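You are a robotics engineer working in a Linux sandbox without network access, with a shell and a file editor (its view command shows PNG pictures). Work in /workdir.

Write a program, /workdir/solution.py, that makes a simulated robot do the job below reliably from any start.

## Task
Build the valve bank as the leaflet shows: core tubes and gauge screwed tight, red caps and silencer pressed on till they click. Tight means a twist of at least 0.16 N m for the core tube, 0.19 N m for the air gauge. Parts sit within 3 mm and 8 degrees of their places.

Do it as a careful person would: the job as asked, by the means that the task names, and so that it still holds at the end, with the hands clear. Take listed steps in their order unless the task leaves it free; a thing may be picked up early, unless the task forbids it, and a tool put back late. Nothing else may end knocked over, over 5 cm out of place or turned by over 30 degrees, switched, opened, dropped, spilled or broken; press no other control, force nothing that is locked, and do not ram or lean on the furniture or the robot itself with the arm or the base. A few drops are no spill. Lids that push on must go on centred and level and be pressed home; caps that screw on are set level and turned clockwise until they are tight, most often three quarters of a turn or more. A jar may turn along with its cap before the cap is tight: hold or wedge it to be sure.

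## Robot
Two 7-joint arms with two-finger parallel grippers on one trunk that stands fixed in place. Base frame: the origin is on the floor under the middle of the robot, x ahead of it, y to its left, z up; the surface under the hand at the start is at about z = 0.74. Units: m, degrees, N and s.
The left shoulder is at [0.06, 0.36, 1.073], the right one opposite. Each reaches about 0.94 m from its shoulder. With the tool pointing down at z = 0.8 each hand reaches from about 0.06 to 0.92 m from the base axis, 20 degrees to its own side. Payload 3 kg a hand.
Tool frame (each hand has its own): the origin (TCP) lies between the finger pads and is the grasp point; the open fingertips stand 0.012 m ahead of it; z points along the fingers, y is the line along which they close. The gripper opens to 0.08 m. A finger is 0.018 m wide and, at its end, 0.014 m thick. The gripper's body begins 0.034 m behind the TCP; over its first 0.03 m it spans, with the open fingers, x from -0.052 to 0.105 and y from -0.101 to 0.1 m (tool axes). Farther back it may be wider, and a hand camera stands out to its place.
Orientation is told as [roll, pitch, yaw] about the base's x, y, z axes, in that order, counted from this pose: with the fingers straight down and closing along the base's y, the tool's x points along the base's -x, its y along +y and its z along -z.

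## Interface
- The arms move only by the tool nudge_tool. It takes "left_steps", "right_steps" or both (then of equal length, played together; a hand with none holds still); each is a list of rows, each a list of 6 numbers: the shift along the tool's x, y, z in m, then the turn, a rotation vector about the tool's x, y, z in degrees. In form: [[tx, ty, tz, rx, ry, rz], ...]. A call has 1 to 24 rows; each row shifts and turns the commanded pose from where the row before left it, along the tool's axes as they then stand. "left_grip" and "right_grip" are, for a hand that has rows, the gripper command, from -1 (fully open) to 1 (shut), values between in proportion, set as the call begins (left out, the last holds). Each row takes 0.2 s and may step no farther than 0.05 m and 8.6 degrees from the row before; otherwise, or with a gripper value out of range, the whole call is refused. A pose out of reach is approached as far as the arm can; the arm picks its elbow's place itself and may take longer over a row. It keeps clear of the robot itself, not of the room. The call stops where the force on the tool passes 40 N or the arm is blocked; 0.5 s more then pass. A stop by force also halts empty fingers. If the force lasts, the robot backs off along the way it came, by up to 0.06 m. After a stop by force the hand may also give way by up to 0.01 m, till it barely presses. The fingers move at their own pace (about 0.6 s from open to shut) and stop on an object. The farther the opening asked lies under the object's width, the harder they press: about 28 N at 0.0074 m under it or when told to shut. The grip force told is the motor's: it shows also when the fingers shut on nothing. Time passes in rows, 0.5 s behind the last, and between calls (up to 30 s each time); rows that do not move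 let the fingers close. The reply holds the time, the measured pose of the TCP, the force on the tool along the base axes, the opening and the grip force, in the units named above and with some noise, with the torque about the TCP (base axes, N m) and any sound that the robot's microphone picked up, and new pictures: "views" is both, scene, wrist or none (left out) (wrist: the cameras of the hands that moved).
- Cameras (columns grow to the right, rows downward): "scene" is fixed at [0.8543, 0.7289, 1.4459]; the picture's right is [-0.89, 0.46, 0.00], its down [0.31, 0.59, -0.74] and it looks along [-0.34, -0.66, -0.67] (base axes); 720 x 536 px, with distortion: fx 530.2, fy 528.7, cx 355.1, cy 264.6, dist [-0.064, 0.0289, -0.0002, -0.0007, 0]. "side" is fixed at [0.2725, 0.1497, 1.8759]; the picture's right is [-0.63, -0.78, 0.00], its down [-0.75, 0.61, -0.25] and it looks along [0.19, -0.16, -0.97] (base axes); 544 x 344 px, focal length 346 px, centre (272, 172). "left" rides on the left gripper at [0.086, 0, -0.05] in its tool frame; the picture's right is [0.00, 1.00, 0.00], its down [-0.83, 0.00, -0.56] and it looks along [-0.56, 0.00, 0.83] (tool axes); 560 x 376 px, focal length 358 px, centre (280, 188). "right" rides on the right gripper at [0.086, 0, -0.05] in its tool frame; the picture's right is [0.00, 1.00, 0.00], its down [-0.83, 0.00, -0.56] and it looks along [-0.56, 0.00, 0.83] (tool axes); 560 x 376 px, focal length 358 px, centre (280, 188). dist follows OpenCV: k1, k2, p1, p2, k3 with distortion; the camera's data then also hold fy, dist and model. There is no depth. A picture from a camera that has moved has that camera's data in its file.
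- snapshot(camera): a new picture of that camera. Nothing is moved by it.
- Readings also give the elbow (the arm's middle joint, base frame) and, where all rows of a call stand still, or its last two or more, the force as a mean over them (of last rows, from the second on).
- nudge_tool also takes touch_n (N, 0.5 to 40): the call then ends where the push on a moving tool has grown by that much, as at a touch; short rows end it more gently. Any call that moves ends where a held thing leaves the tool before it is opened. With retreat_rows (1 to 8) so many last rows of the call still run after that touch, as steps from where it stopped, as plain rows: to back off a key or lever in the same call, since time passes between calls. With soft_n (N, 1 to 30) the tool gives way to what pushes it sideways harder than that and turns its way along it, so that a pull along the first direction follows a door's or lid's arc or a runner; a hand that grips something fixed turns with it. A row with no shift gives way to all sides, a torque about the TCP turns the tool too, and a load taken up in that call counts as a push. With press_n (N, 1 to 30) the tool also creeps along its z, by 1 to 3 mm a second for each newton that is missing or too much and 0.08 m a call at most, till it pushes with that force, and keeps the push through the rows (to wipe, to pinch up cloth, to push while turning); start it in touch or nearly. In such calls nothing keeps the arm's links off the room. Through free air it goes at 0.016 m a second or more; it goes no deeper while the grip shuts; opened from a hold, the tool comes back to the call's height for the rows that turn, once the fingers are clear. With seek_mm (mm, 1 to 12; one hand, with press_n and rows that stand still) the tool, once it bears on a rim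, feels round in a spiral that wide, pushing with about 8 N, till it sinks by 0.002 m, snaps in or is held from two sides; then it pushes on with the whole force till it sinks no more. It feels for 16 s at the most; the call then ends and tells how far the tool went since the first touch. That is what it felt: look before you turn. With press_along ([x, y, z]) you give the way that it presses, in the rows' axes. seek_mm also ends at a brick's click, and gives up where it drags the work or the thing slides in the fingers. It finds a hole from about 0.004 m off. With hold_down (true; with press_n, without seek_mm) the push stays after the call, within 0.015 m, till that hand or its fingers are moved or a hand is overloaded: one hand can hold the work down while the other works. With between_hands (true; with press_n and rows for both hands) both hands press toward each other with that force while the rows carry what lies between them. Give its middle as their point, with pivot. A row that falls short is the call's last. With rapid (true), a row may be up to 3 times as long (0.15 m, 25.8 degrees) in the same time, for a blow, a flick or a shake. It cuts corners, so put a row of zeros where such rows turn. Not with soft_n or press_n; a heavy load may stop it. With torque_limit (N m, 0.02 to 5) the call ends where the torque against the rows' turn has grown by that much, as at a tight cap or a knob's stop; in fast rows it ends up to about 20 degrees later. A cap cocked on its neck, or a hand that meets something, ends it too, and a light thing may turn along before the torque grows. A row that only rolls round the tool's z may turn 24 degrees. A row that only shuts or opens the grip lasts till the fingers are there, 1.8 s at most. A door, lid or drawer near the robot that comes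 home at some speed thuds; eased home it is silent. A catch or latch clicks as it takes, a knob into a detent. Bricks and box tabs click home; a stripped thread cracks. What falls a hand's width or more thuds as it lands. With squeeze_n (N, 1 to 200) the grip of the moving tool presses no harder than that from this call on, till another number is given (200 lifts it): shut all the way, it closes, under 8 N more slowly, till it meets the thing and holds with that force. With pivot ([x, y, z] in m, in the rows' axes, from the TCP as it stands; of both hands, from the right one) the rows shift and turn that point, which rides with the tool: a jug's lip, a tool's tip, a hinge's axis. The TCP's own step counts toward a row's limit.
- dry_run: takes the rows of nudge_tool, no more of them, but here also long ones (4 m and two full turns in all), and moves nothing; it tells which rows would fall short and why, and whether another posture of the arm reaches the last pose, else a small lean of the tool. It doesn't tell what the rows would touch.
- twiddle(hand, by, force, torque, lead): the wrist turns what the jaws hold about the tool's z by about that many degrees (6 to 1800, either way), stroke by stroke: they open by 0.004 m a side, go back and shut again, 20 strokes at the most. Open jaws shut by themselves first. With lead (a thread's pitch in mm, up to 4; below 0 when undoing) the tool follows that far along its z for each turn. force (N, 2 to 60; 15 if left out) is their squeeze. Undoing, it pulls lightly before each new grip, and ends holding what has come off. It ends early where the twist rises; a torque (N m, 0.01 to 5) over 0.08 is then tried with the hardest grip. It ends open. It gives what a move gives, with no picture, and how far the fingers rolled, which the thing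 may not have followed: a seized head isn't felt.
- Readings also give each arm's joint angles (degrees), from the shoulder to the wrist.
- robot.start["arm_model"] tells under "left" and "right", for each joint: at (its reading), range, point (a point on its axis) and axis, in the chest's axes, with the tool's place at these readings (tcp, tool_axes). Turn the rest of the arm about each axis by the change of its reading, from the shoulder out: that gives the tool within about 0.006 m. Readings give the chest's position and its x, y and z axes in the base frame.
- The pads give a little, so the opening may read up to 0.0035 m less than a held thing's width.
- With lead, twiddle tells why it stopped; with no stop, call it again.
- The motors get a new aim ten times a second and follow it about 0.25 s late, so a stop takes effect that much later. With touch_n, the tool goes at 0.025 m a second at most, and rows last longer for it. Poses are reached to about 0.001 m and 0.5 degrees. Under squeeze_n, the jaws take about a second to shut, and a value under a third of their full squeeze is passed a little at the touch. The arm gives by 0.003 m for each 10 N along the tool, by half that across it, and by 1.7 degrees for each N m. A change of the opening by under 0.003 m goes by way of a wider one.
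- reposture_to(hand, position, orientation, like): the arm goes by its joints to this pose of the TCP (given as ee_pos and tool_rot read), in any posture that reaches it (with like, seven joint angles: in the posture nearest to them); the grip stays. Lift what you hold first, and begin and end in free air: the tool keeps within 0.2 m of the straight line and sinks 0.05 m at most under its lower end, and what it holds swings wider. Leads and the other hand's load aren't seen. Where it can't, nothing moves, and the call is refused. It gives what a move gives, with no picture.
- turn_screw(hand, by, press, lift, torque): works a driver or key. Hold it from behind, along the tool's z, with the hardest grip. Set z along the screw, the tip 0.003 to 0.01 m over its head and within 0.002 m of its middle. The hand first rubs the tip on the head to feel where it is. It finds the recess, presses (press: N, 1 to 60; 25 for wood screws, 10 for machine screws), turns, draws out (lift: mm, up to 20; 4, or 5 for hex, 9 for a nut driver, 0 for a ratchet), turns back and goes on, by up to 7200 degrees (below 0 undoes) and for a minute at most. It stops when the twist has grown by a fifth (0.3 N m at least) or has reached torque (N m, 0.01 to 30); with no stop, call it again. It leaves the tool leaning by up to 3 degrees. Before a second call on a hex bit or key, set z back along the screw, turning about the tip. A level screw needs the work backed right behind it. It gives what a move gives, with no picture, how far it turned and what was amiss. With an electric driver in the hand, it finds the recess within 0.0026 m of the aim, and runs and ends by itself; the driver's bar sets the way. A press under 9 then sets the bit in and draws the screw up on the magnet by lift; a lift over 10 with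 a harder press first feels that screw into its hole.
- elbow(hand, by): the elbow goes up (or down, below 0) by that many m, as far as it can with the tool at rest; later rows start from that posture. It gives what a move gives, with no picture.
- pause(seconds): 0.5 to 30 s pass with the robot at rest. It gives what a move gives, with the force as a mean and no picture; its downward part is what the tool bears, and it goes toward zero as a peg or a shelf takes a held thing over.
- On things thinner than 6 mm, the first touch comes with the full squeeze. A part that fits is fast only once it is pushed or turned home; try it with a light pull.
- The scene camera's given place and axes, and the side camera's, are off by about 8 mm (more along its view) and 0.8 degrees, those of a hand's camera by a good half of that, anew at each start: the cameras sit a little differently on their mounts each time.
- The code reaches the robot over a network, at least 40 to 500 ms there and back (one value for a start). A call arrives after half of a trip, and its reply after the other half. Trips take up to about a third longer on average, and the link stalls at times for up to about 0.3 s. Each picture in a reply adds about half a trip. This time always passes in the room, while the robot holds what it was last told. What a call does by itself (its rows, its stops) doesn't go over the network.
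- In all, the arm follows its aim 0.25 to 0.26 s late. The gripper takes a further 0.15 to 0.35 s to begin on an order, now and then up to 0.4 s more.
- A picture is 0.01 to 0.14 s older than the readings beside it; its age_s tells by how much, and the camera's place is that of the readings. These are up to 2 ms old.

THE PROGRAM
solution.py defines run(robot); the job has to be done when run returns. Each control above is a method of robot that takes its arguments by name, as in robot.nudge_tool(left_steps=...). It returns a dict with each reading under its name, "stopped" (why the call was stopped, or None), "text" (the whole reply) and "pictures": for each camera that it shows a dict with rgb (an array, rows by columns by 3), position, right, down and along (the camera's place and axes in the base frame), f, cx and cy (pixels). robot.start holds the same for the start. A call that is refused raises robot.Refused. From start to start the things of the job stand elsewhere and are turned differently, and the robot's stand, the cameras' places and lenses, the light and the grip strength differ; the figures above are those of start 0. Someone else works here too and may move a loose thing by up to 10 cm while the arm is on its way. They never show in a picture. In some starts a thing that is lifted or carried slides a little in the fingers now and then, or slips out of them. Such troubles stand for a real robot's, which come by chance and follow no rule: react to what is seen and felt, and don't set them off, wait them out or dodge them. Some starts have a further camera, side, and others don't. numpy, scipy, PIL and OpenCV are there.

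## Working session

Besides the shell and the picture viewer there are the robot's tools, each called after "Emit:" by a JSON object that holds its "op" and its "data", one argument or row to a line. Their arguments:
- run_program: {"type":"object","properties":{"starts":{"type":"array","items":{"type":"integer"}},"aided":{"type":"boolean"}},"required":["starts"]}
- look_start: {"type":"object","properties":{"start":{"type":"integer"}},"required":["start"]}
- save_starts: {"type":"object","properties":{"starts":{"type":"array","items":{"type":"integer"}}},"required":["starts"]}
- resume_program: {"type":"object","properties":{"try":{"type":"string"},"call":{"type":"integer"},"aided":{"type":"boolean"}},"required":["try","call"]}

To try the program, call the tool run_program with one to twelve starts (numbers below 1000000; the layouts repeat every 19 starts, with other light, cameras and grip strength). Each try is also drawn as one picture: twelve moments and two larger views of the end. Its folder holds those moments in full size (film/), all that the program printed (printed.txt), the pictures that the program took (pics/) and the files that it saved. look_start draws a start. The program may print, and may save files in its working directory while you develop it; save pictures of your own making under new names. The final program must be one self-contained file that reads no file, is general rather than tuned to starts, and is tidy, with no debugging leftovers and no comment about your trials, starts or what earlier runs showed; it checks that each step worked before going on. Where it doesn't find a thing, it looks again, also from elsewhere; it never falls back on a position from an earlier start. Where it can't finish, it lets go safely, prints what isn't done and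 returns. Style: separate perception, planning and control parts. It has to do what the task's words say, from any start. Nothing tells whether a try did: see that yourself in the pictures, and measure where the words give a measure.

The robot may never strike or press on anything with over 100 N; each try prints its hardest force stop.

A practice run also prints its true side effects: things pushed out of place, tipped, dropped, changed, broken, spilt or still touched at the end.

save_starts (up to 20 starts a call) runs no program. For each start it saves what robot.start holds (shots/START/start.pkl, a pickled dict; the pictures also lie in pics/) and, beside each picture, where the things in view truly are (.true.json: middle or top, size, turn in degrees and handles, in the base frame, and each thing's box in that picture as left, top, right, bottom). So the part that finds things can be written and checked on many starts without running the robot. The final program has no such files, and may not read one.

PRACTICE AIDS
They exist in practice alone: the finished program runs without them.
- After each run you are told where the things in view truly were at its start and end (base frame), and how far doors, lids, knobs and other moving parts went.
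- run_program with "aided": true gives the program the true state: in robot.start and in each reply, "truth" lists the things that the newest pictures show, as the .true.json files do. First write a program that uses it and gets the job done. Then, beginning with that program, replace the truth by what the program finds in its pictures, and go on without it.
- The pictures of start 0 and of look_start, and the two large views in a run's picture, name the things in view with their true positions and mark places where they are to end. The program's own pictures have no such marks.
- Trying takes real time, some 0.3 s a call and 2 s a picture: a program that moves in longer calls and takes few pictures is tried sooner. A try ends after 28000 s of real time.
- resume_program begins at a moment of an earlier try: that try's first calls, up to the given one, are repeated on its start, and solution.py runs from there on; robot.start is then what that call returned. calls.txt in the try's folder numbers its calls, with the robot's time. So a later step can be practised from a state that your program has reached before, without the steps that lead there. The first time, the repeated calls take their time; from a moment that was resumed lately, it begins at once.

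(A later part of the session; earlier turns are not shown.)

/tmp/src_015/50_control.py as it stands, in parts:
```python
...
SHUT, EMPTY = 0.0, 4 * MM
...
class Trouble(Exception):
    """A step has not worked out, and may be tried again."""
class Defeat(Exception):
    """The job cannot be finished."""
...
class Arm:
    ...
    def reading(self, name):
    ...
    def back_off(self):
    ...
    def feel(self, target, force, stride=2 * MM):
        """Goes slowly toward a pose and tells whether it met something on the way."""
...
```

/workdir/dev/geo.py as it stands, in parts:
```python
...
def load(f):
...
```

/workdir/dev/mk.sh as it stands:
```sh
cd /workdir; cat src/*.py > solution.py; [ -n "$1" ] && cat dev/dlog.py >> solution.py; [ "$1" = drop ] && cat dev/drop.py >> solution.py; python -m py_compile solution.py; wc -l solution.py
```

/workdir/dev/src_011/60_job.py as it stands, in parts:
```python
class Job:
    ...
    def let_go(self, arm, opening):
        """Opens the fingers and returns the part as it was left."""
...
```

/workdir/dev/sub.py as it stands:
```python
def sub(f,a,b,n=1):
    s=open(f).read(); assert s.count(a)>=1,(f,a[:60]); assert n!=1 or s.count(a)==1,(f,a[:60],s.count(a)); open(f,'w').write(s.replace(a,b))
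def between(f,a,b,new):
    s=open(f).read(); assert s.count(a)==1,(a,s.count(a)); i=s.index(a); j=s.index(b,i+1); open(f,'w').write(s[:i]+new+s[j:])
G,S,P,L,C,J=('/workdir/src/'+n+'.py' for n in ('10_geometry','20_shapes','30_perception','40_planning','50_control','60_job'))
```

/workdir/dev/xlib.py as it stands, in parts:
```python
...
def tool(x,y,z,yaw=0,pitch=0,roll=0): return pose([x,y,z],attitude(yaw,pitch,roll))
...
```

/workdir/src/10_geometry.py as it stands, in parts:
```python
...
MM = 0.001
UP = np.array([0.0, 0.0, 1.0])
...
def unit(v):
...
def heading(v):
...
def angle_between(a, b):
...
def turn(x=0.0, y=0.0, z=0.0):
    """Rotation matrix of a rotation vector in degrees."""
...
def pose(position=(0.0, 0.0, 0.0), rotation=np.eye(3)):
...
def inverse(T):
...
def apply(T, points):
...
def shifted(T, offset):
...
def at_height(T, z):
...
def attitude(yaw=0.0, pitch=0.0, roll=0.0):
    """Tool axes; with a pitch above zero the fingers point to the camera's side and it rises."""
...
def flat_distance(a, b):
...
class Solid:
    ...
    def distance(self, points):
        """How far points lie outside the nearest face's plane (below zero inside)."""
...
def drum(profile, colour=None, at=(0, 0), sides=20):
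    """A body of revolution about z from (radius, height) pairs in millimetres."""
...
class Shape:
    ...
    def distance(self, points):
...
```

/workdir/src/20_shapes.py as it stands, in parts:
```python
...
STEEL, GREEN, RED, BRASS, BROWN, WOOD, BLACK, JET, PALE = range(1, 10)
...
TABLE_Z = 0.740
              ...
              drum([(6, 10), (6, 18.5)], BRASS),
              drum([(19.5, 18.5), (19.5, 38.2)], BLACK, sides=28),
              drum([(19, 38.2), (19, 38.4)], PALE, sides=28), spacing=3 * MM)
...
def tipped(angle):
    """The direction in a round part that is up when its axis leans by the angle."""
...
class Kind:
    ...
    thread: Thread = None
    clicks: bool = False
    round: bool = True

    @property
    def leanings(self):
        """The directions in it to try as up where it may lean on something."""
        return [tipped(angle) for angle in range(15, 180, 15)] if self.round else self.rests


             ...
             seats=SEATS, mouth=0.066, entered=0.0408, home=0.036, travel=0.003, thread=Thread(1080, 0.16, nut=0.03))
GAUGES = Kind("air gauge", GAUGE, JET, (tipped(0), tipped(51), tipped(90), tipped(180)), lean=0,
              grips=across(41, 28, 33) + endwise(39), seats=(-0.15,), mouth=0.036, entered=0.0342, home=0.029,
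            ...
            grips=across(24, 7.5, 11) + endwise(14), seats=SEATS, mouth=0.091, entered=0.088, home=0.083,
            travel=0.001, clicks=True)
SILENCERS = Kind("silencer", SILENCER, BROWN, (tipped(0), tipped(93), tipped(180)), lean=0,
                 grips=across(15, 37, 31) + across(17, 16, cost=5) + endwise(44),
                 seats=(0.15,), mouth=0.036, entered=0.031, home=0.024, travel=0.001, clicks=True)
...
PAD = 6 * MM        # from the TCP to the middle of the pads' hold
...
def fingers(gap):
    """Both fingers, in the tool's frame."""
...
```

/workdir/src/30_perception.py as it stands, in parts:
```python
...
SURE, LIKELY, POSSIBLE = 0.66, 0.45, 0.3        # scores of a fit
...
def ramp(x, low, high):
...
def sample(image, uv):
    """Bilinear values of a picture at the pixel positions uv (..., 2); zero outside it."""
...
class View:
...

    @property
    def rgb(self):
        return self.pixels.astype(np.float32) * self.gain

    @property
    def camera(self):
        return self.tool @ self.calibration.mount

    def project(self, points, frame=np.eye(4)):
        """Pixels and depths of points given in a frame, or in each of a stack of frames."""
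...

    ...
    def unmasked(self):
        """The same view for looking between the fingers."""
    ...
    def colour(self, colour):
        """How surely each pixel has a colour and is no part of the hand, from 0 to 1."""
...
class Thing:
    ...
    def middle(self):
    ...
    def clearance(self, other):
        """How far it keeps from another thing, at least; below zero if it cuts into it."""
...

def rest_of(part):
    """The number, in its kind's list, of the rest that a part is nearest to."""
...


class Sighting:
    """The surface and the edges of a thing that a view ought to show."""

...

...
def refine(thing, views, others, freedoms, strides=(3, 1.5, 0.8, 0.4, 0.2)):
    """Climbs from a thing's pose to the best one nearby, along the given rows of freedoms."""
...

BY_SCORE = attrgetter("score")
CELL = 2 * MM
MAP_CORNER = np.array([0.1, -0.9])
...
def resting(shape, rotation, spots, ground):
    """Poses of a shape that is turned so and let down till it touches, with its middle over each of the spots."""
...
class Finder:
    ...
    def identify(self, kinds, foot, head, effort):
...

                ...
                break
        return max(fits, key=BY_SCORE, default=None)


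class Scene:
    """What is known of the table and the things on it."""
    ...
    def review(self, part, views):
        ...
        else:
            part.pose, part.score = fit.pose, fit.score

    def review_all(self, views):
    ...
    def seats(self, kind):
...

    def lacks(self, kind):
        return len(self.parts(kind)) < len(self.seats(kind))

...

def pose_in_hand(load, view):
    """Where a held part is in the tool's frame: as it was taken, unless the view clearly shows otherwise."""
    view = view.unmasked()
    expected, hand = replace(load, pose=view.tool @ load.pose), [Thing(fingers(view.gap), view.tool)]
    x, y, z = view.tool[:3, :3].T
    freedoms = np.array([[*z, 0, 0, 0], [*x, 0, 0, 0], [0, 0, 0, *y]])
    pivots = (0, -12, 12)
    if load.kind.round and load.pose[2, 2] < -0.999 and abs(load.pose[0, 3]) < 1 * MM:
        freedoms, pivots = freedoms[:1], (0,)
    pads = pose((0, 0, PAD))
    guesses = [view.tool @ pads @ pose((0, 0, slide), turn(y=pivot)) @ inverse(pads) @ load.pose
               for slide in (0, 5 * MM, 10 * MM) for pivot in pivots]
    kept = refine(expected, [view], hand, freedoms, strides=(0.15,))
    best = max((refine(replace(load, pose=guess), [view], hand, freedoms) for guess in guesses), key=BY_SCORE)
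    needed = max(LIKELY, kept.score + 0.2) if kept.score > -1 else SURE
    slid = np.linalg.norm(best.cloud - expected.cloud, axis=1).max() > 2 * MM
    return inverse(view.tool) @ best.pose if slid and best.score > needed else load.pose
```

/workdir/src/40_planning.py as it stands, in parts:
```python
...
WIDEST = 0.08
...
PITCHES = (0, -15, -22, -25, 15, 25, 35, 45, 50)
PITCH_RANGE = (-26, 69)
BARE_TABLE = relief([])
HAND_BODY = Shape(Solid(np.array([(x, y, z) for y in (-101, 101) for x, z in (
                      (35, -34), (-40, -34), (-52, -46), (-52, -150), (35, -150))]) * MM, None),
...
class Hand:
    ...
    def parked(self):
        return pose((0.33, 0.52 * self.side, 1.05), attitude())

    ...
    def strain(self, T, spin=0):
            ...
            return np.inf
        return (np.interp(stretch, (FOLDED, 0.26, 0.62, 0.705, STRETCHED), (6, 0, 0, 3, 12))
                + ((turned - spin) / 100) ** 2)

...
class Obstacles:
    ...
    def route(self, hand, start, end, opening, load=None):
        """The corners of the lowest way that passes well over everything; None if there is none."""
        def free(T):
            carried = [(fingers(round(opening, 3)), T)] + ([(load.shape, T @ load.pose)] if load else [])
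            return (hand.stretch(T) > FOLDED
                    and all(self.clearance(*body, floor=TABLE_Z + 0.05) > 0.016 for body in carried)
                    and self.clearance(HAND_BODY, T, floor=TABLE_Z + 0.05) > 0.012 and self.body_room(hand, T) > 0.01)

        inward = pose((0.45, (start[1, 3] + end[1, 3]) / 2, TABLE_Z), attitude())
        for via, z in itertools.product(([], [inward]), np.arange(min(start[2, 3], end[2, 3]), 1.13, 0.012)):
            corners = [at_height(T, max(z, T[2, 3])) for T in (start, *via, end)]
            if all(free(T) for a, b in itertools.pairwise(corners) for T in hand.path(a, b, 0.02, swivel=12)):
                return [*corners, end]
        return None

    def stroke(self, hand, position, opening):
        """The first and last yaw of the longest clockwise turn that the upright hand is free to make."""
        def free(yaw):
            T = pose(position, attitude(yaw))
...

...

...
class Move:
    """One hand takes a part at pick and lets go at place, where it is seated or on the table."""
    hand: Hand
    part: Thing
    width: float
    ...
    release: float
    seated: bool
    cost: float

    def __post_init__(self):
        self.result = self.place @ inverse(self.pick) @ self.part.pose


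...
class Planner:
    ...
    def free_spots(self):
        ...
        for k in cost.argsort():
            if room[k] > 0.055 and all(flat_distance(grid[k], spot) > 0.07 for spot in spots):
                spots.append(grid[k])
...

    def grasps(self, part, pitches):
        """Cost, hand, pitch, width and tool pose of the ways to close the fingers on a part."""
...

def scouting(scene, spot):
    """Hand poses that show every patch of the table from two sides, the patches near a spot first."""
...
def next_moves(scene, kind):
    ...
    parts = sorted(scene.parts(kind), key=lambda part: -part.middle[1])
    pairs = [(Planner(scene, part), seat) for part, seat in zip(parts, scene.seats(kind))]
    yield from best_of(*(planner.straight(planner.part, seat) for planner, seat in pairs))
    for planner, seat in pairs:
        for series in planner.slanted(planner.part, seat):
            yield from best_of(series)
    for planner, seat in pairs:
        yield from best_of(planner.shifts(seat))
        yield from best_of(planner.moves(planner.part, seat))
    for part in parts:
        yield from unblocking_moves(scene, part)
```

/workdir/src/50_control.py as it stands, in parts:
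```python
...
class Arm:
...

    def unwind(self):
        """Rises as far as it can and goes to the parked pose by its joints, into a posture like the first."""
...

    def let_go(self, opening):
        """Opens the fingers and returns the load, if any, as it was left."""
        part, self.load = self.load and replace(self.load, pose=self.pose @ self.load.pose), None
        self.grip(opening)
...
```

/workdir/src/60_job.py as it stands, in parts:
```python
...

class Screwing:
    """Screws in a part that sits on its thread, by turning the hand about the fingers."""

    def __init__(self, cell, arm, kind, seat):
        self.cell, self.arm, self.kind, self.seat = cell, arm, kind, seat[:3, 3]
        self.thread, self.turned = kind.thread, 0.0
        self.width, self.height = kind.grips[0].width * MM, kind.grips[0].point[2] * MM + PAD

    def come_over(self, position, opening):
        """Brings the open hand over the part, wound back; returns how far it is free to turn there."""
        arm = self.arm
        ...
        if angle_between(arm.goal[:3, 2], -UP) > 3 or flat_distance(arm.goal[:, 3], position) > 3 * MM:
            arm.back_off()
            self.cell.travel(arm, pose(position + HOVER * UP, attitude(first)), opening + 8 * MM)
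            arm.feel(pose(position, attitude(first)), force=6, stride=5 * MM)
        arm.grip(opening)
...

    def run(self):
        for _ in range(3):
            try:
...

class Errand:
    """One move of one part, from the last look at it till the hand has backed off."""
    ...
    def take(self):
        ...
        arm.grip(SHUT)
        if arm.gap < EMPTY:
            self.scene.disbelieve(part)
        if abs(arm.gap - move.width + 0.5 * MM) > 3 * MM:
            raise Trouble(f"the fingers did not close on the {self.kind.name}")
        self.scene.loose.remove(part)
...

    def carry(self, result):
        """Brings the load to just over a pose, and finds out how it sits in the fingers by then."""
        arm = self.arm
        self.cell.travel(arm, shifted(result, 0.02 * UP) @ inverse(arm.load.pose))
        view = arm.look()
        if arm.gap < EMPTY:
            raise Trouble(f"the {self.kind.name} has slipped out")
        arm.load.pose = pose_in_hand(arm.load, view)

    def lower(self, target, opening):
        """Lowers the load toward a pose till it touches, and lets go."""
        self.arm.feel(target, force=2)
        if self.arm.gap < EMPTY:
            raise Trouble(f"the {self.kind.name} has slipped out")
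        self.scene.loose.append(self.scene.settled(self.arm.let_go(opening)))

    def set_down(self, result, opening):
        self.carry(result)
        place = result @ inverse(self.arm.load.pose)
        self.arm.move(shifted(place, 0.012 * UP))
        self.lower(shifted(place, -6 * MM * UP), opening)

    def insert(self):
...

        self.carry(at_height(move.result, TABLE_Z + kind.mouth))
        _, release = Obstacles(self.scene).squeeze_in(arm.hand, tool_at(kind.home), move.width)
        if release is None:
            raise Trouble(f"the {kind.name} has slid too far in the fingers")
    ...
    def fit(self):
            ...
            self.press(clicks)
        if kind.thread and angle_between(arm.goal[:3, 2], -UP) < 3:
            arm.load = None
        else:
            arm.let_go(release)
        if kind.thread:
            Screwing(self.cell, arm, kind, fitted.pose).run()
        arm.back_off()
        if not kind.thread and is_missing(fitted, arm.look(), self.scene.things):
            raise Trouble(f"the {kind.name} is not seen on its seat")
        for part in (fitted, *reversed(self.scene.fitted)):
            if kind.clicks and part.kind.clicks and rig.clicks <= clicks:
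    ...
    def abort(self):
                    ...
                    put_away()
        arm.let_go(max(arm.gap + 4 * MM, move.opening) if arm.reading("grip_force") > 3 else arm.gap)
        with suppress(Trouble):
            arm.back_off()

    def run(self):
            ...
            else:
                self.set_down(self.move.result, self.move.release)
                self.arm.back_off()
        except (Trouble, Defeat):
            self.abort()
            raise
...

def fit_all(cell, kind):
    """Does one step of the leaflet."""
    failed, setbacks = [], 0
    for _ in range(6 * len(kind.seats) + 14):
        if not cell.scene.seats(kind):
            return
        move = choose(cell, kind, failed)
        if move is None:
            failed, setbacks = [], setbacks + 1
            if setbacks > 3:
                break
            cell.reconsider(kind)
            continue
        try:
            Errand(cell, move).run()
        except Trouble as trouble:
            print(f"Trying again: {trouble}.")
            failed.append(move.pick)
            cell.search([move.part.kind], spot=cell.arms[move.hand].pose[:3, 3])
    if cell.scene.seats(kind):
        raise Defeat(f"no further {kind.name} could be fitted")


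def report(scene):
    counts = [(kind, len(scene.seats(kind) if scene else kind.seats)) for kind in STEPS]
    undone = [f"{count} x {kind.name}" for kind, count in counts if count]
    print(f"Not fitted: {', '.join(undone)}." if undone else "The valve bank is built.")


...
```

```bash
cd /workdir; python - <<'E'
exec(open('/workdir/dev/sub.py').read())
# ---- shapes
sub(S,'''              drum([(19.5, 18.5), (19.5, 38.2)], BLACK, sides=28),''','''              drum([(20.7, 18.5), (20.7, 37), (19.8, 38.2)], BLACK, sides=28),''')
sub(S,'tipped(51)','tipped(46)')
sub(S,'''        return [tipped(angle) for angle in range(15, 180, 15)] if self.round else self.rests
''','''        if self.round:
            return [tipped(angle) for angle in range(15, 180, 15)]
        return [turn(z=137.5 * k) @ tipped(np.degrees(np.arccos(z))) for k, z in enumerate(np.linspace(-1, 1, 60))]
''')
sub(S,'''    clicks: bool = False
''','''    clicks: bool = False
    hollow: bool = False    # whether only the hole in its foot tells its ends apart
''')
sub(S,'''            travel=0.001, clicks=True)
SILENCERS''','''            travel=0.001, clicks=True, hollow=True)
SILENCERS''')
# ---- perception
sub(P,'''    @property
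    def doubtful(self):
        """Whether it is a part that does not stand and does not fit the views very well."""
        return self.score < SURE and self.pose[2, 2] < 0.99
''','''    @property
    def stands(self):
        return self.pose[2, 2] > 0.99

    @property
    def doubtful(self):
        return self.score < SURE and not self.stands
''')
between(P,'def rest_of(part):','class Sighting:','''def up_in(part):
    """The direction in a part that is up, as its kind's rests are given."""
    up = part.pose[2, :3]
    return np.array([np.hypot(up[0], up[1]), 0, up[2]]) if part.kind.round else up


def rest_of(part):
    """The number, in its kind's list, of the rest that a part is nearest to."""
    return int(np.argmax(np.array(part.kind.rests) @ up_in(part)))


def leans(part):
    return angle_between(np.array(part.kind.rests[rest_of(part)]), up_in(part)) > 3


''')
sub(P,'''BY_SCORE = attrgetter("score")
''','''def right_way_round(part, views):
    """The part, turned end for end if the views show that its hole is not where its foot is thought to be."""
    if not part.kind.hollow:
        return part
    circle = np.array([turn(z=angle)[:, 0] for angle in range(0, 360, 30)])
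    flipped = replace(part, pose=part.pose @ pose(2 * part.shape.middle, turn(x=180)))
    evidence = 0.0
    for view, (sign, T) in itertools.product(views, ((1, part.pose), (-1, flipped.pose))):
        ray = T[:3, 3] - view.camera[:3, 3]
        hole, face = (view.project(radius * circle, T)[0] for radius in (2 * MM, 8 * MM))
        if unit(ray) @ T[:3, 2] > 0.4 and sample(view.colour(part.kind.telltale), face).mean() > 0.8:
            darkness = 1 - np.divide(*(np.median(sample(view.pixels, uv)[:, 0]) + 1 for uv in (hole, face)))
            evidence += sign * (darkness - 0.25) / (ray @ ray)
    return part if evidence >= 0 else flipped


BY_SCORE = attrgetter("score")
''')
sub(P,'''        return max(fits, key=BY_SCORE, default=None)


class Scene''','''        return right_way_round(max(fits, key=BY_SCORE), self.views) if fits else None


class Scene''')
sub(P,'''            part.pose, part.score = fit.pose, fit.score
''','''            part.pose, part.score = right_way_round(fit, views).pose, fit.score
''')
between(P,'def pose_in_hand(load, view):','    return inverse(view.tool) @ best','''def pose_in_hand(load, view):
    """Where a held part is in the tool's frame: as it was taken, unless the view clearly shows that it has slid."""
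    view = view.unmasked()
    expected, hand = replace(load, pose=view.tool @ load.pose), [Thing(fingers(view.gap), view.tool)]
    x, y, _ = view.tool[:3, :3].T
    freedoms, pivots = np.array([[*UP, 0, 0, 0], [*np.cross(y, UP), 0, 0, 0], [0, 0, 0, *y]]), (0, -12, 12)
    if load.kind.round:
        freedoms, pivots = freedoms[:1], (0,)
    pads = view.tool @ pose((0, 0, PAD))
    guesses = [shifted(pads @ pose(rotation=turn(y=pivot)) @ inverse(pads) @ expected.pose, -slide * UP)
               for slide in (0, 5 * MM, 10 * MM) for pivot in pivots]
    kept = refine(expected, [view], hand, freedoms, strides=(0.15,))
    fits = [refine(replace(load, pose=guess), [view], hand, freedoms) for guess in guesses]
    best = max([kept, *(fit for fit in fits if -1 * MM < expected.middle[2] - fit.middle[2] < 13 * MM)], key=BY_SCORE)
    needed = max(LIKELY, kept.score + 0.2) if kept.score > -1 else SURE
    slid = np.linalg.norm(best.cloud - expected.cloud, axis=1).max() > 2 * MM
''')
sub(P,"    x, y, _ = view.tool[:3, :3].T\n","    y = view.tool[:3, 1]\n")
sub(P,'''    def lacks(self, kind):''','''    def started(self, kind):
        """A loose part that stands on its thread, with its seat; None if there is none."""
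        return next(((part, seat) for part, seat in itertools.product(self.parts(kind), self.seats(kind))
                     if kind.thread and part.stands and flat_distance(part.middle, seat[:, 3]) < 4 * MM), None)

    def lacks(self, kind):''')
# ---- planning
sub(L,'pose((0.33, 0.52 * self.side, 1.05), attitude())','pose((0.38, 0.54 * self.side, 1.04), attitude())')
sub(L,'''        return (np.interp(stretch, (FOLDED, 0.26, 0.62, 0.705, STRETCHED), (6, 0, 0, 3, 12))
                + ((turned - spin) / 100) ** 2)''','''        x, y, _ = self.wrist(T)
        return (np.interp(stretch, (FOLDED, 0.26, 0.62, 0.705, STRETCHED), (6, 0, 0, 3, 12))
                + ((turned - spin) / 100) ** 2 + 6 * ramp(x, 0.36, 0.24) * ramp(y * self.side, 0.0, -0.2))''')
between(L,'        def free(T):\n            carried','    def stroke','''        def free(T):
            carried = [(fingers(round(opening, 3)), T)] + ([(load.shape, T @ load.pose)] if load else [])
            return (hand.stretch(T) > folded
                    and all(self.clearance(*body, floor=TABLE_Z + 0.05) > 0.016 for body in carried)
                    and self.clearance(HAND_BODY, T, floor=TABLE_Z + 0.05) > 0.012 and self.body_room(hand, T) > 0.01)

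        roomy = max(FOLDED, min(0.3, hand.stretch(start) - 0.02, hand.stretch(end) - 0.02))
        inward = pose((0.45, (start[1, 3] + end[1, 3]) / 2, TABLE_Z), attitude())
        heights = np.arange(min(start[2, 3], end[2, 3]), 1.13, 0.012)
        for (folded, via), z in itertools.product(((roomy, []), (roomy, [inward]), (FOLDED, [inward])), heights):
            corners = [at_height(T, max(z, T[2, 3])) for T in (start, *via, end)]
            if all(free(T) for a, b in itertools.pairwise(corners) for T in hand.path(a, b, 0.02, swivel=12)):
                return [*corners, end]
        return None

''')
sub(L,'''    """One hand takes a part at pick and lets go at place, where it is seated or on the table."""''',
'''    """One hand takes a part at pick and lets go at place, where it is seated or on the table.

    In a rough move the part may shift as the fingers close on it."""''')
sub(L,'''    seated: bool
    cost: float
''','''    cost: float
    seated: bool = False
    rough: bool = False
''')
sub(L,'''            if room[k] > 0.055 and all(flat_distance(grid[k], spot) > 0.07 for spot in spots):''',
'''            if room[k] > 0.055 and all(flat_distance(grid[k], spot) > 0.07 for spot in spots):''')
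between(L,'    def grasps(self, part, pitches):','def scouting(','''    @staticmethod
    def above_foot(part, T, width):
        """A tool pose, raised as far as keeps the fingertips off whatever a part rests on."""
        tips = apply(T, fingers(round(width, 3)).corners)[:, 2].min()
        return shifted(T, max(apply(part.pose, part.shape.corners)[:, 2].min() + 1.5 * MM - tips, 0) * UP)

    def grasps(self, part, pitches):
        """Cost, hand, width and tool pose of the ways to close the fingers squarely on a part."""
        axis = part.pose[:3, 2]
        for grip in self.kind.grips:
            closing = np.cross(UP, axis) if grip.axis is None else part.pose[:3, grip.axis]
            if abs(closing[2]) > 0.3:
                continue
            standing = grip.axis is None and abs(axis[2]) > 0.99
            yaws = range(0, 360, 10) if standing else [heading(closing) - 90, heading(closing) + 90]
            point = part.middle if standing and axis[2] < 0 else apply(part.pose, np.array(grip.point) * MM)
            for hand, yaw, pitch in itertools.product(HANDS, yaws, pitches):
                R = attitude(yaw, pitch)
                cost = hand.strain(pose(point - PAD * R[:, 2], R)) + grip.cost + abs(pitch) / 12
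                for aside in (0, 4 * MM, -4 * MM) if cost < np.inf else ():
                    pick = self.above_foot(part, pose(point - R @ (aside, 0, PAD), R), grip.width * MM)
                    yield cost + 3 * bool(aside), hand, grip.width * MM, pick

    def scoops(self):
        """The same of all the ways to get the part between the fingers so that friction holds it."""
        part, (points, normals, _) = self.part, self.kind.shape.surface
        offsets = list(itertools.product(np.arange(-4, 5) * 5 * MM, [0], np.arange(-5, 1) * 5 * MM))
        for yaw, (pitch, roll), offset in itertools.product(range(0, 360, 15), LEANS, offsets):
            R = attitude(yaw, pitch, roll)
            T = self.above_foot(part, pose(part.middle + R @ offset, R), 0.03)
            held = inverse(T) @ part.pose
            x, y, z = apply(held, points).T
            swept, gripped = (abs(x) < 11 * MM) & (z < 14 * MM), (abs(x) < 8 * MM) & (z < 9.5 * MM)
            if gripped.sum() < 12:
                continue
            facing = normals @ held[1, :3]
            hold = min((side * facing[gripped & (side * y > (side * y[gripped]).max() - 1 * MM)]).max() for side in (-1, 1))
            width, pick = np.ptp(y[swept]), T @ pose((0, (y[swept].min() + y[swept].max()) / 2, 0))
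            cost = 20 * (1 - hold) + 200 * np.linalg.norm(offset) + (abs(pitch) + 2 * abs(roll)) / 12
            for hand in HANDS if hold > 0.8 and width < WIDEST - 5 * MM else ():
                if hand.strain(pick) < np.inf:
                    yield cost + hand.strain(pick), hand, width, pick

    def tilts(self, pick, held, up, seated):
        """Cost and tool axes, before any turn about the vertical, with which a part is let go with a side up."""
        pitch = np.degrees(np.arcsin(pick[2, 0]))
        for exact in pitches_for(self.kind, held, np.array(up, float), pitch):
            lean = 0 if seated or abs(exact - pitch) < 30 else self.kind.lean if up[2] > 0.99 else 18
            for short in {0, lean / 2, lean}:
                tilt = exact - np.sign(exact - pitch) * short
                if PITCH_RANGE[0] < tilt < PITCH_RANGE[1]:
                    yield short / 3 + abs(tilt) / 30, attitude(0, tilt)

    def placings(self, hand, held, tilts, seat):
        """Cost, tool pose and part's pose of the ways to put down a held part, the cheapest first."""
        kind, options = self.kind, []
        for price, axes in tilts if HAND_BODY.distance(apply(held, kind.shape.corners)).min() > 2 * MM else ():
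            yaws = range(0, 360, 30 if seat is None else 15)
            if seat is not None and not kind.round:
                yaws = [heading(seat[:, 0]) - heading(axes @ held[:3, 0])]
            wound_back = STROKE if seat is not None and kind.thread and axes[2, 2] < -0.9999 else 0
            for yaw, (rank, spot) in itertools.product(yaws, enumerate(self.free_spots if seat is None else [seat])):
                R = turn(z=yaw) @ axes @ held[:3, :3]
                result = resting(kind.shape, R, spot[None], BARE_TABLE)[0] if seat is None else pose(seat[:3, 3], R)
                place = result @ inverse(held)
                options.append((hand.strain(place, wound_back) + 0.4 * rank + price, place, result))
        return sorted(options, key=lambda option: option[0])

    def best_placing(self, hand, width, placings, useful):
        best = (np.inf, None, None)
        for cost, place, result in itertools.takewhile(lambda placing: placing[0] < best[0], placings):
            crowding, release = self.obstacles.squeeze_in(hand, place, width)
            if cost + crowding < best[0] and useful(result):
                best = (cost + crowding, place, release)
        return best if best[0] < np.inf else None

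    def combine(self, part, grasps, tilts, seat=None, useful=lambda result: True):
        """Gives each grasp that has room its best placing, and yields these moves, the cheapest first."""
        order, placed = itertools.count(), {}
        urgency = 6 * ramp(abs(apply(inverse(self.scene.manifold.pose), part.middle)[0]), 0.17, 0.1)
        queue = [(cost - urgency, next(order), grasp) for cost, *grasp in grasps]
        heapq.heapify(queue)
        while queue:
            cost, _, entry = heapq.heappop(queue)
            if isinstance(entry, Move):
                yield entry
                continue
            hand, width, pick = entry
            held = inverse(pick) @ part.pose
            key = (hand, *pick[2, :3].round(3), *(held[:3, 2:] if self.kind.round else held).round(4).flat)
            crowding, opening = self.obstacles.squeeze_in(hand, pick, width) if placed.get(key, True) else (0, None)
            if opening and key not in placed:
                placed[key] = self.best_placing(hand, width, self.placings(hand, held, tilts(pick, held), seat), useful)
            if opening and placed[key]:
                price, place, release = placed[key]
                move = Move(hand, part, width, pick, opening, place, release, cost + crowding + price, seat is not None)
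                heapq.heappush(queue, (move.cost, next(order), move))

    def moves(self, part, seat=None, up=UP, pitches=PITCHES, **options):
        """The moves that put a part on a seat, or else on the table with a side up."""
        return self.combine(part, self.grasps(part, pitches),
                            lambda pick, held: self.tilts(pick, held, up, seat is not None), seat, **options)

    def hindrance(self):
        """The cost of the easiest way to take the part squarely."""
        best = 50.0
        for cost, hand, width, pick in sorted(self.grasps(self.part, PITCHES), key=lambda grasp: grasp[0]):
            if cost < best:
                best = min(best, cost + self.obstacles.squeeze_in(hand, pick, width)[0])
        return best

    def straight(self, part, seat):
        """Moves onto the seat with the fingers straight down."""
        return self.moves(part, seat, pitches=[0] if part.stands else [])

    def slanted(self, part, seat):
        """Series of other moves that bring a part on: to a better rest, or onto its seat if it can't stand."""
        if leans(part):
            return
        if not self.kind.lean:
            yield self.moves(part, seat)
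        for up in self.kind.rests[0 if self.kind.lean else 2:rest_of(part)]:
            yield self.moves(part, up=up)

    def shifts(self, seat=None):
        """Moves that keep the part's rest and bring it to another open place, from where it can get on."""
        known = {}

        def useful(result):
            key, there = tuple((result[:3, 2:] if self.kind.round else result).round(2).flat), replace(self.part, pose=result)
            if key not in known:
                known[key] = flat_distance(there.middle, self.part.middle) > 0.04 and (
                    seat is None or any(itertools.chain(self.straight(there, seat), *self.slanted(there, seat))))
            return known[key]

        return self.moves(self.part, up=self.kind.rests[rest_of(self.part)], useful=useful)

    def rescues(self):
        """Rough moves that take the part any way the fingers get at it, and bring it to an open place."""
        for move in self.combine(self.part, self.scoops(), lambda pick, held: [(0, pick[:3, :3])]):
            yield replace(move, rough=True)


''')
sub(L,'''PITCH_RANGE = (-26, 69)
''','''PITCH_RANGE = (-26, 69)
LEANS = ((0, 0), (-20, 0), (20, 0), (40, 0), (0, -12), (0, 12))     # pitch and roll of rough grasps
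''')
between(L,'    pairs = [(Planner(scene, part), seat)','    for part in parts:\n        yield from unblocking','''    pairs = [(Planner(scene, part), seat) for part, seat in zip(parts, scene.seats(kind))]
    for standing in (False, True):
        group = [(planner, seat) for planner, seat in pairs if planner.part.stands == standing]
        yield from best_of(*(planner.straight(planner.part, seat) for planner, seat in group))
        for planner, seat in group:
            for series in planner.slanted(planner.part, seat):
                yield from best_of(series)
        for planner, seat in group:
            yield from best_of(planner.shifts(seat))
            yield from best_of(planner.moves(planner.part, seat) if not leans(planner.part) else planner.shifts())
            yield from best_of(planner.rescues())
''')
# ---- job
between(J,'class Screwing:','    def come_over','''class Screwing:
    """Screws in a part that sits on its thread, by turning a hand about the fingers."""

    def __init__(self, cell, kind, seat, arm=None):
        self.cell, self.kind, self.fitted, self.seat = cell, kind, Thing(kind.shape, seat, kind), seat[:3, 3]
        self.arm = arm or cell.arm_for(min(HANDS, key=lambda hand: flat_distance(hand.shoulder, self.seat)))
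        self.thread, self.turned = kind.thread, 0.0
        self.width, self.height = kind.grips[0].width * MM, kind.grips[0].point[2] * MM + PAD

''')
sub(J,'''            arm.back_off()
            self.cell.travel(arm, pose(position + HOVER * UP, attitude(first)), opening + 8 * MM)
''','''            self.cell.travel(arm, pose(position + HOVER * UP, attitude(first)), opening + 8 * MM)
''')
between(J,'''    def run(self):
        for _ in range(3):''','class Errand:','''    def work(self):
        for _ in range(3):
            try:
                self.run_down()
                if self.tighten():
                    return
            except Trouble as trouble:
                if self.turned < 360:
                    raise
                print(f"Trying again: {trouble}.")
                self.arm.withdraw()
        raise Defeat(f"the {self.kind.name} does not get tight")

    def run(self):
        try:
            self.work()
            self.cell.scene.fitted.append(self.fitted)
        finally:
            self.arm.withdraw()


''')
sub(J,'''        if abs(arm.gap - move.width + 0.5 * MM) > 3 * MM:
''','''        if arm.gap < EMPTY or abs(arm.gap - move.width + 0.5 * MM) > 3 * MM and not move.rough:
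''')
between(J,'    def carry(self, result):','    def lower(','''    def carry(self, result):
        """Brings the load to just over a pose."""
        self.cell.travel(self.arm, shifted(result, 0.02 * UP) @ inverse(self.arm.load.pose))
        self.check_hold()

    def check_hold(self):
        if self.arm.gap < EMPTY:
            raise Trouble(f"the {self.kind.name} has slipped out")

''')
sub(J,'''        self.arm.feel(target, force=2)
        if self.arm.gap < EMPTY:
            raise Trouble(f"the {self.kind.name} has slipped out")
''','''        self.arm.feel(target, force=2)
        self.check_hold()
''')
sub(J,'''        place = result @ inverse(self.arm.load.pose)
        self.arm.move(shifted(place, 0.012 * UP))
        self.lower(shifted(place, -6 * MM * UP), opening)
''','''        self.lower(shifted(result, -8 * MM * UP) @ inverse(self.arm.load.pose), opening)
''')
sub(J,'''            if arm.gap < EMPTY:
                raise Trouble(f"the {kind.name} has slipped out")
            return (arm''','''            self.check_hold()
            return (arm''')
sub(J,'''        self.carry(at_height(move.result, TABLE_Z + kind.mouth))
''','''        self.carry(at_height(move.result, TABLE_Z + kind.mouth))
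        arm.load.pose = pose_in_hand(arm.load, arm.look())
''')
between(J,'        if kind.thread and angle_between(arm.goal','        for part in (fitted, *reversed','''        if kind.thread and angle_between(arm.goal[:3, 2], -UP) < 3:
            arm.load = None
            return Screwing(self.cell, kind, fitted.pose, arm).run()
        arm.let_go(release)
        arm.back_off()
        if is_missing(fitted, arm.look(), self.scene.things):
            raise Trouble(f"the {kind.name} is not seen on its seat")
        if kind.thread:
            return self.scene.loose.append(replace(fitted, score=SURE))
''')
sub(J,'''        arm.let_go(max(arm.gap + 4 * MM, move.opening) if arm.reading("grip_force") > 3 else arm.gap)
        with suppress(Trouble):
            arm.back_off()
''','''        arm.withdraw()
''')
sub(J,'''                self.set_down(self.move.result, self.move.release)
                self.arm.back_off()
''','''                self.set_down(self.move.result, self.move.release)
                self.arm.back_off()
                self.cell.search([self.kind], spot=self.scene.loose[-1].middle)
''')
between(J,'def fit_all(cell, kind):','def report','''def fit_all(cell, kind):
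    """Does one step of the leaflet."""
    scene, failed, setbacks = cell.scene, [], 0
    for _ in range(6 * len(kind.seats) + 14):
        if not scene.seats(kind) or setbacks > 3:
            break
        if scene.started(kind):
            part, seat = scene.started(kind)
            scene.loose.remove(part)
            task = Screwing(cell, kind, seat)
        elif move := choose(cell, kind, failed):
            task = Errand(cell, move)
            failed.append(move.pick)
        else:
            failed, setbacks = [], setbacks + 1
            cell.reconsider(kind)
            continue
        try:
            task.run()
            failed = []
        except Trouble as trouble:
            print(f"Trying again: {trouble}.")
            cell.search([task.kind], spot=task.arm.pose[:3, 3])
    if scene.seats(kind):
        raise Defeat(f"no further {kind.name} could be fitted")


''')
sub(C,'''    def unwind(self):''','''    def withdraw(self):
        """Lets go of whatever the fingers hold, and backs off if it can."""
        self.load = None
        if self.reading("grip_force") > 3:
            self.grip(self.gap + 8 * MM)
        with suppress(Trouble):
            self.back_off()

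    def unwind(self):''')
sub(C,'''    def let_go(self, opening):
        """Opens the fingers and returns the load, if any, as it was left."""
        part, self.load = self.load and replace(self.load, pose=self.pose @ self.load.pose), None''','''    def let_go(self, opening):
        """Opens the fingers and returns the load as it was left."""
        part, self.load = replace(self.load, pose=self.pose @ self.load.pose), None''')
E
sh dev/mk.sh; sed -n '/^class Errand/,/^def choose/p' src/60_job.py | sed -n '/def fit/,$p'
```

```text
2073 solution.py
    def fit(self):
        arm, kind, rig = self.arm, self.kind, self.cell.rig
        fitted, clicks = Thing(kind.shape, self.move.result, kind), rig.clicks
        release = self.insert()
        if kind.clicks:
            self.press(clicks)
        if kind.thread and angle_between(arm.goal[:3, 2], -UP) < 3:
            arm.load = None
            return Screwing(self.cell, kind, fitted.pose, arm).run()
        arm.let_go(release)
        arm.back_off()
        if is_missing(fitted, arm.look(), self.scene.things):
            raise Trouble(f"the {kind.name} is not seen on its seat")
        if kind.thread:
            return self.scene.loose.append(replace(fitted, score=SURE))
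        for part in (fitted, *reversed(self.scene.fitted)):
            if kind.clicks and part.kind.clicks and rig.clicks <= clicks:
                self.tamp(part, clicks)
        if kind.clicks and rig.clicks <= clicks:
            raise Trouble(f"the {kind.name} has not clicked")
        self.scene.fitted.append(fitted)

    def abort(self):
        """Gets the hand free: a load goes back where it came from, or else straight down."""
        arm, move = self.arm, self.move
        if arm.load:
            arm.grip(SHUT)
        for put_away in (lambda: self.set_down(self.part.pose, move.opening),
                         lambda: self.lower(at_height(arm.goal, TABLE_Z), move.opening)):
            with suppress(Trouble):
                if arm.load and arm.gap > EMPTY:
                    put_away()
        arm.withdraw()

    def run(self):
        try:
            self.aim()
            self.take()
            if self.move.seated:
                self.fit()
            else:
                self.set_down(self.move.result, self.move.release)
                self.arm.back_off()
                self.cell.search([self.kind], spot=self.scene.loose[-1].middle)
        except (Trouble, Defeat):
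            self.abort()
            raise


def choose(cell, kind, failed):
```

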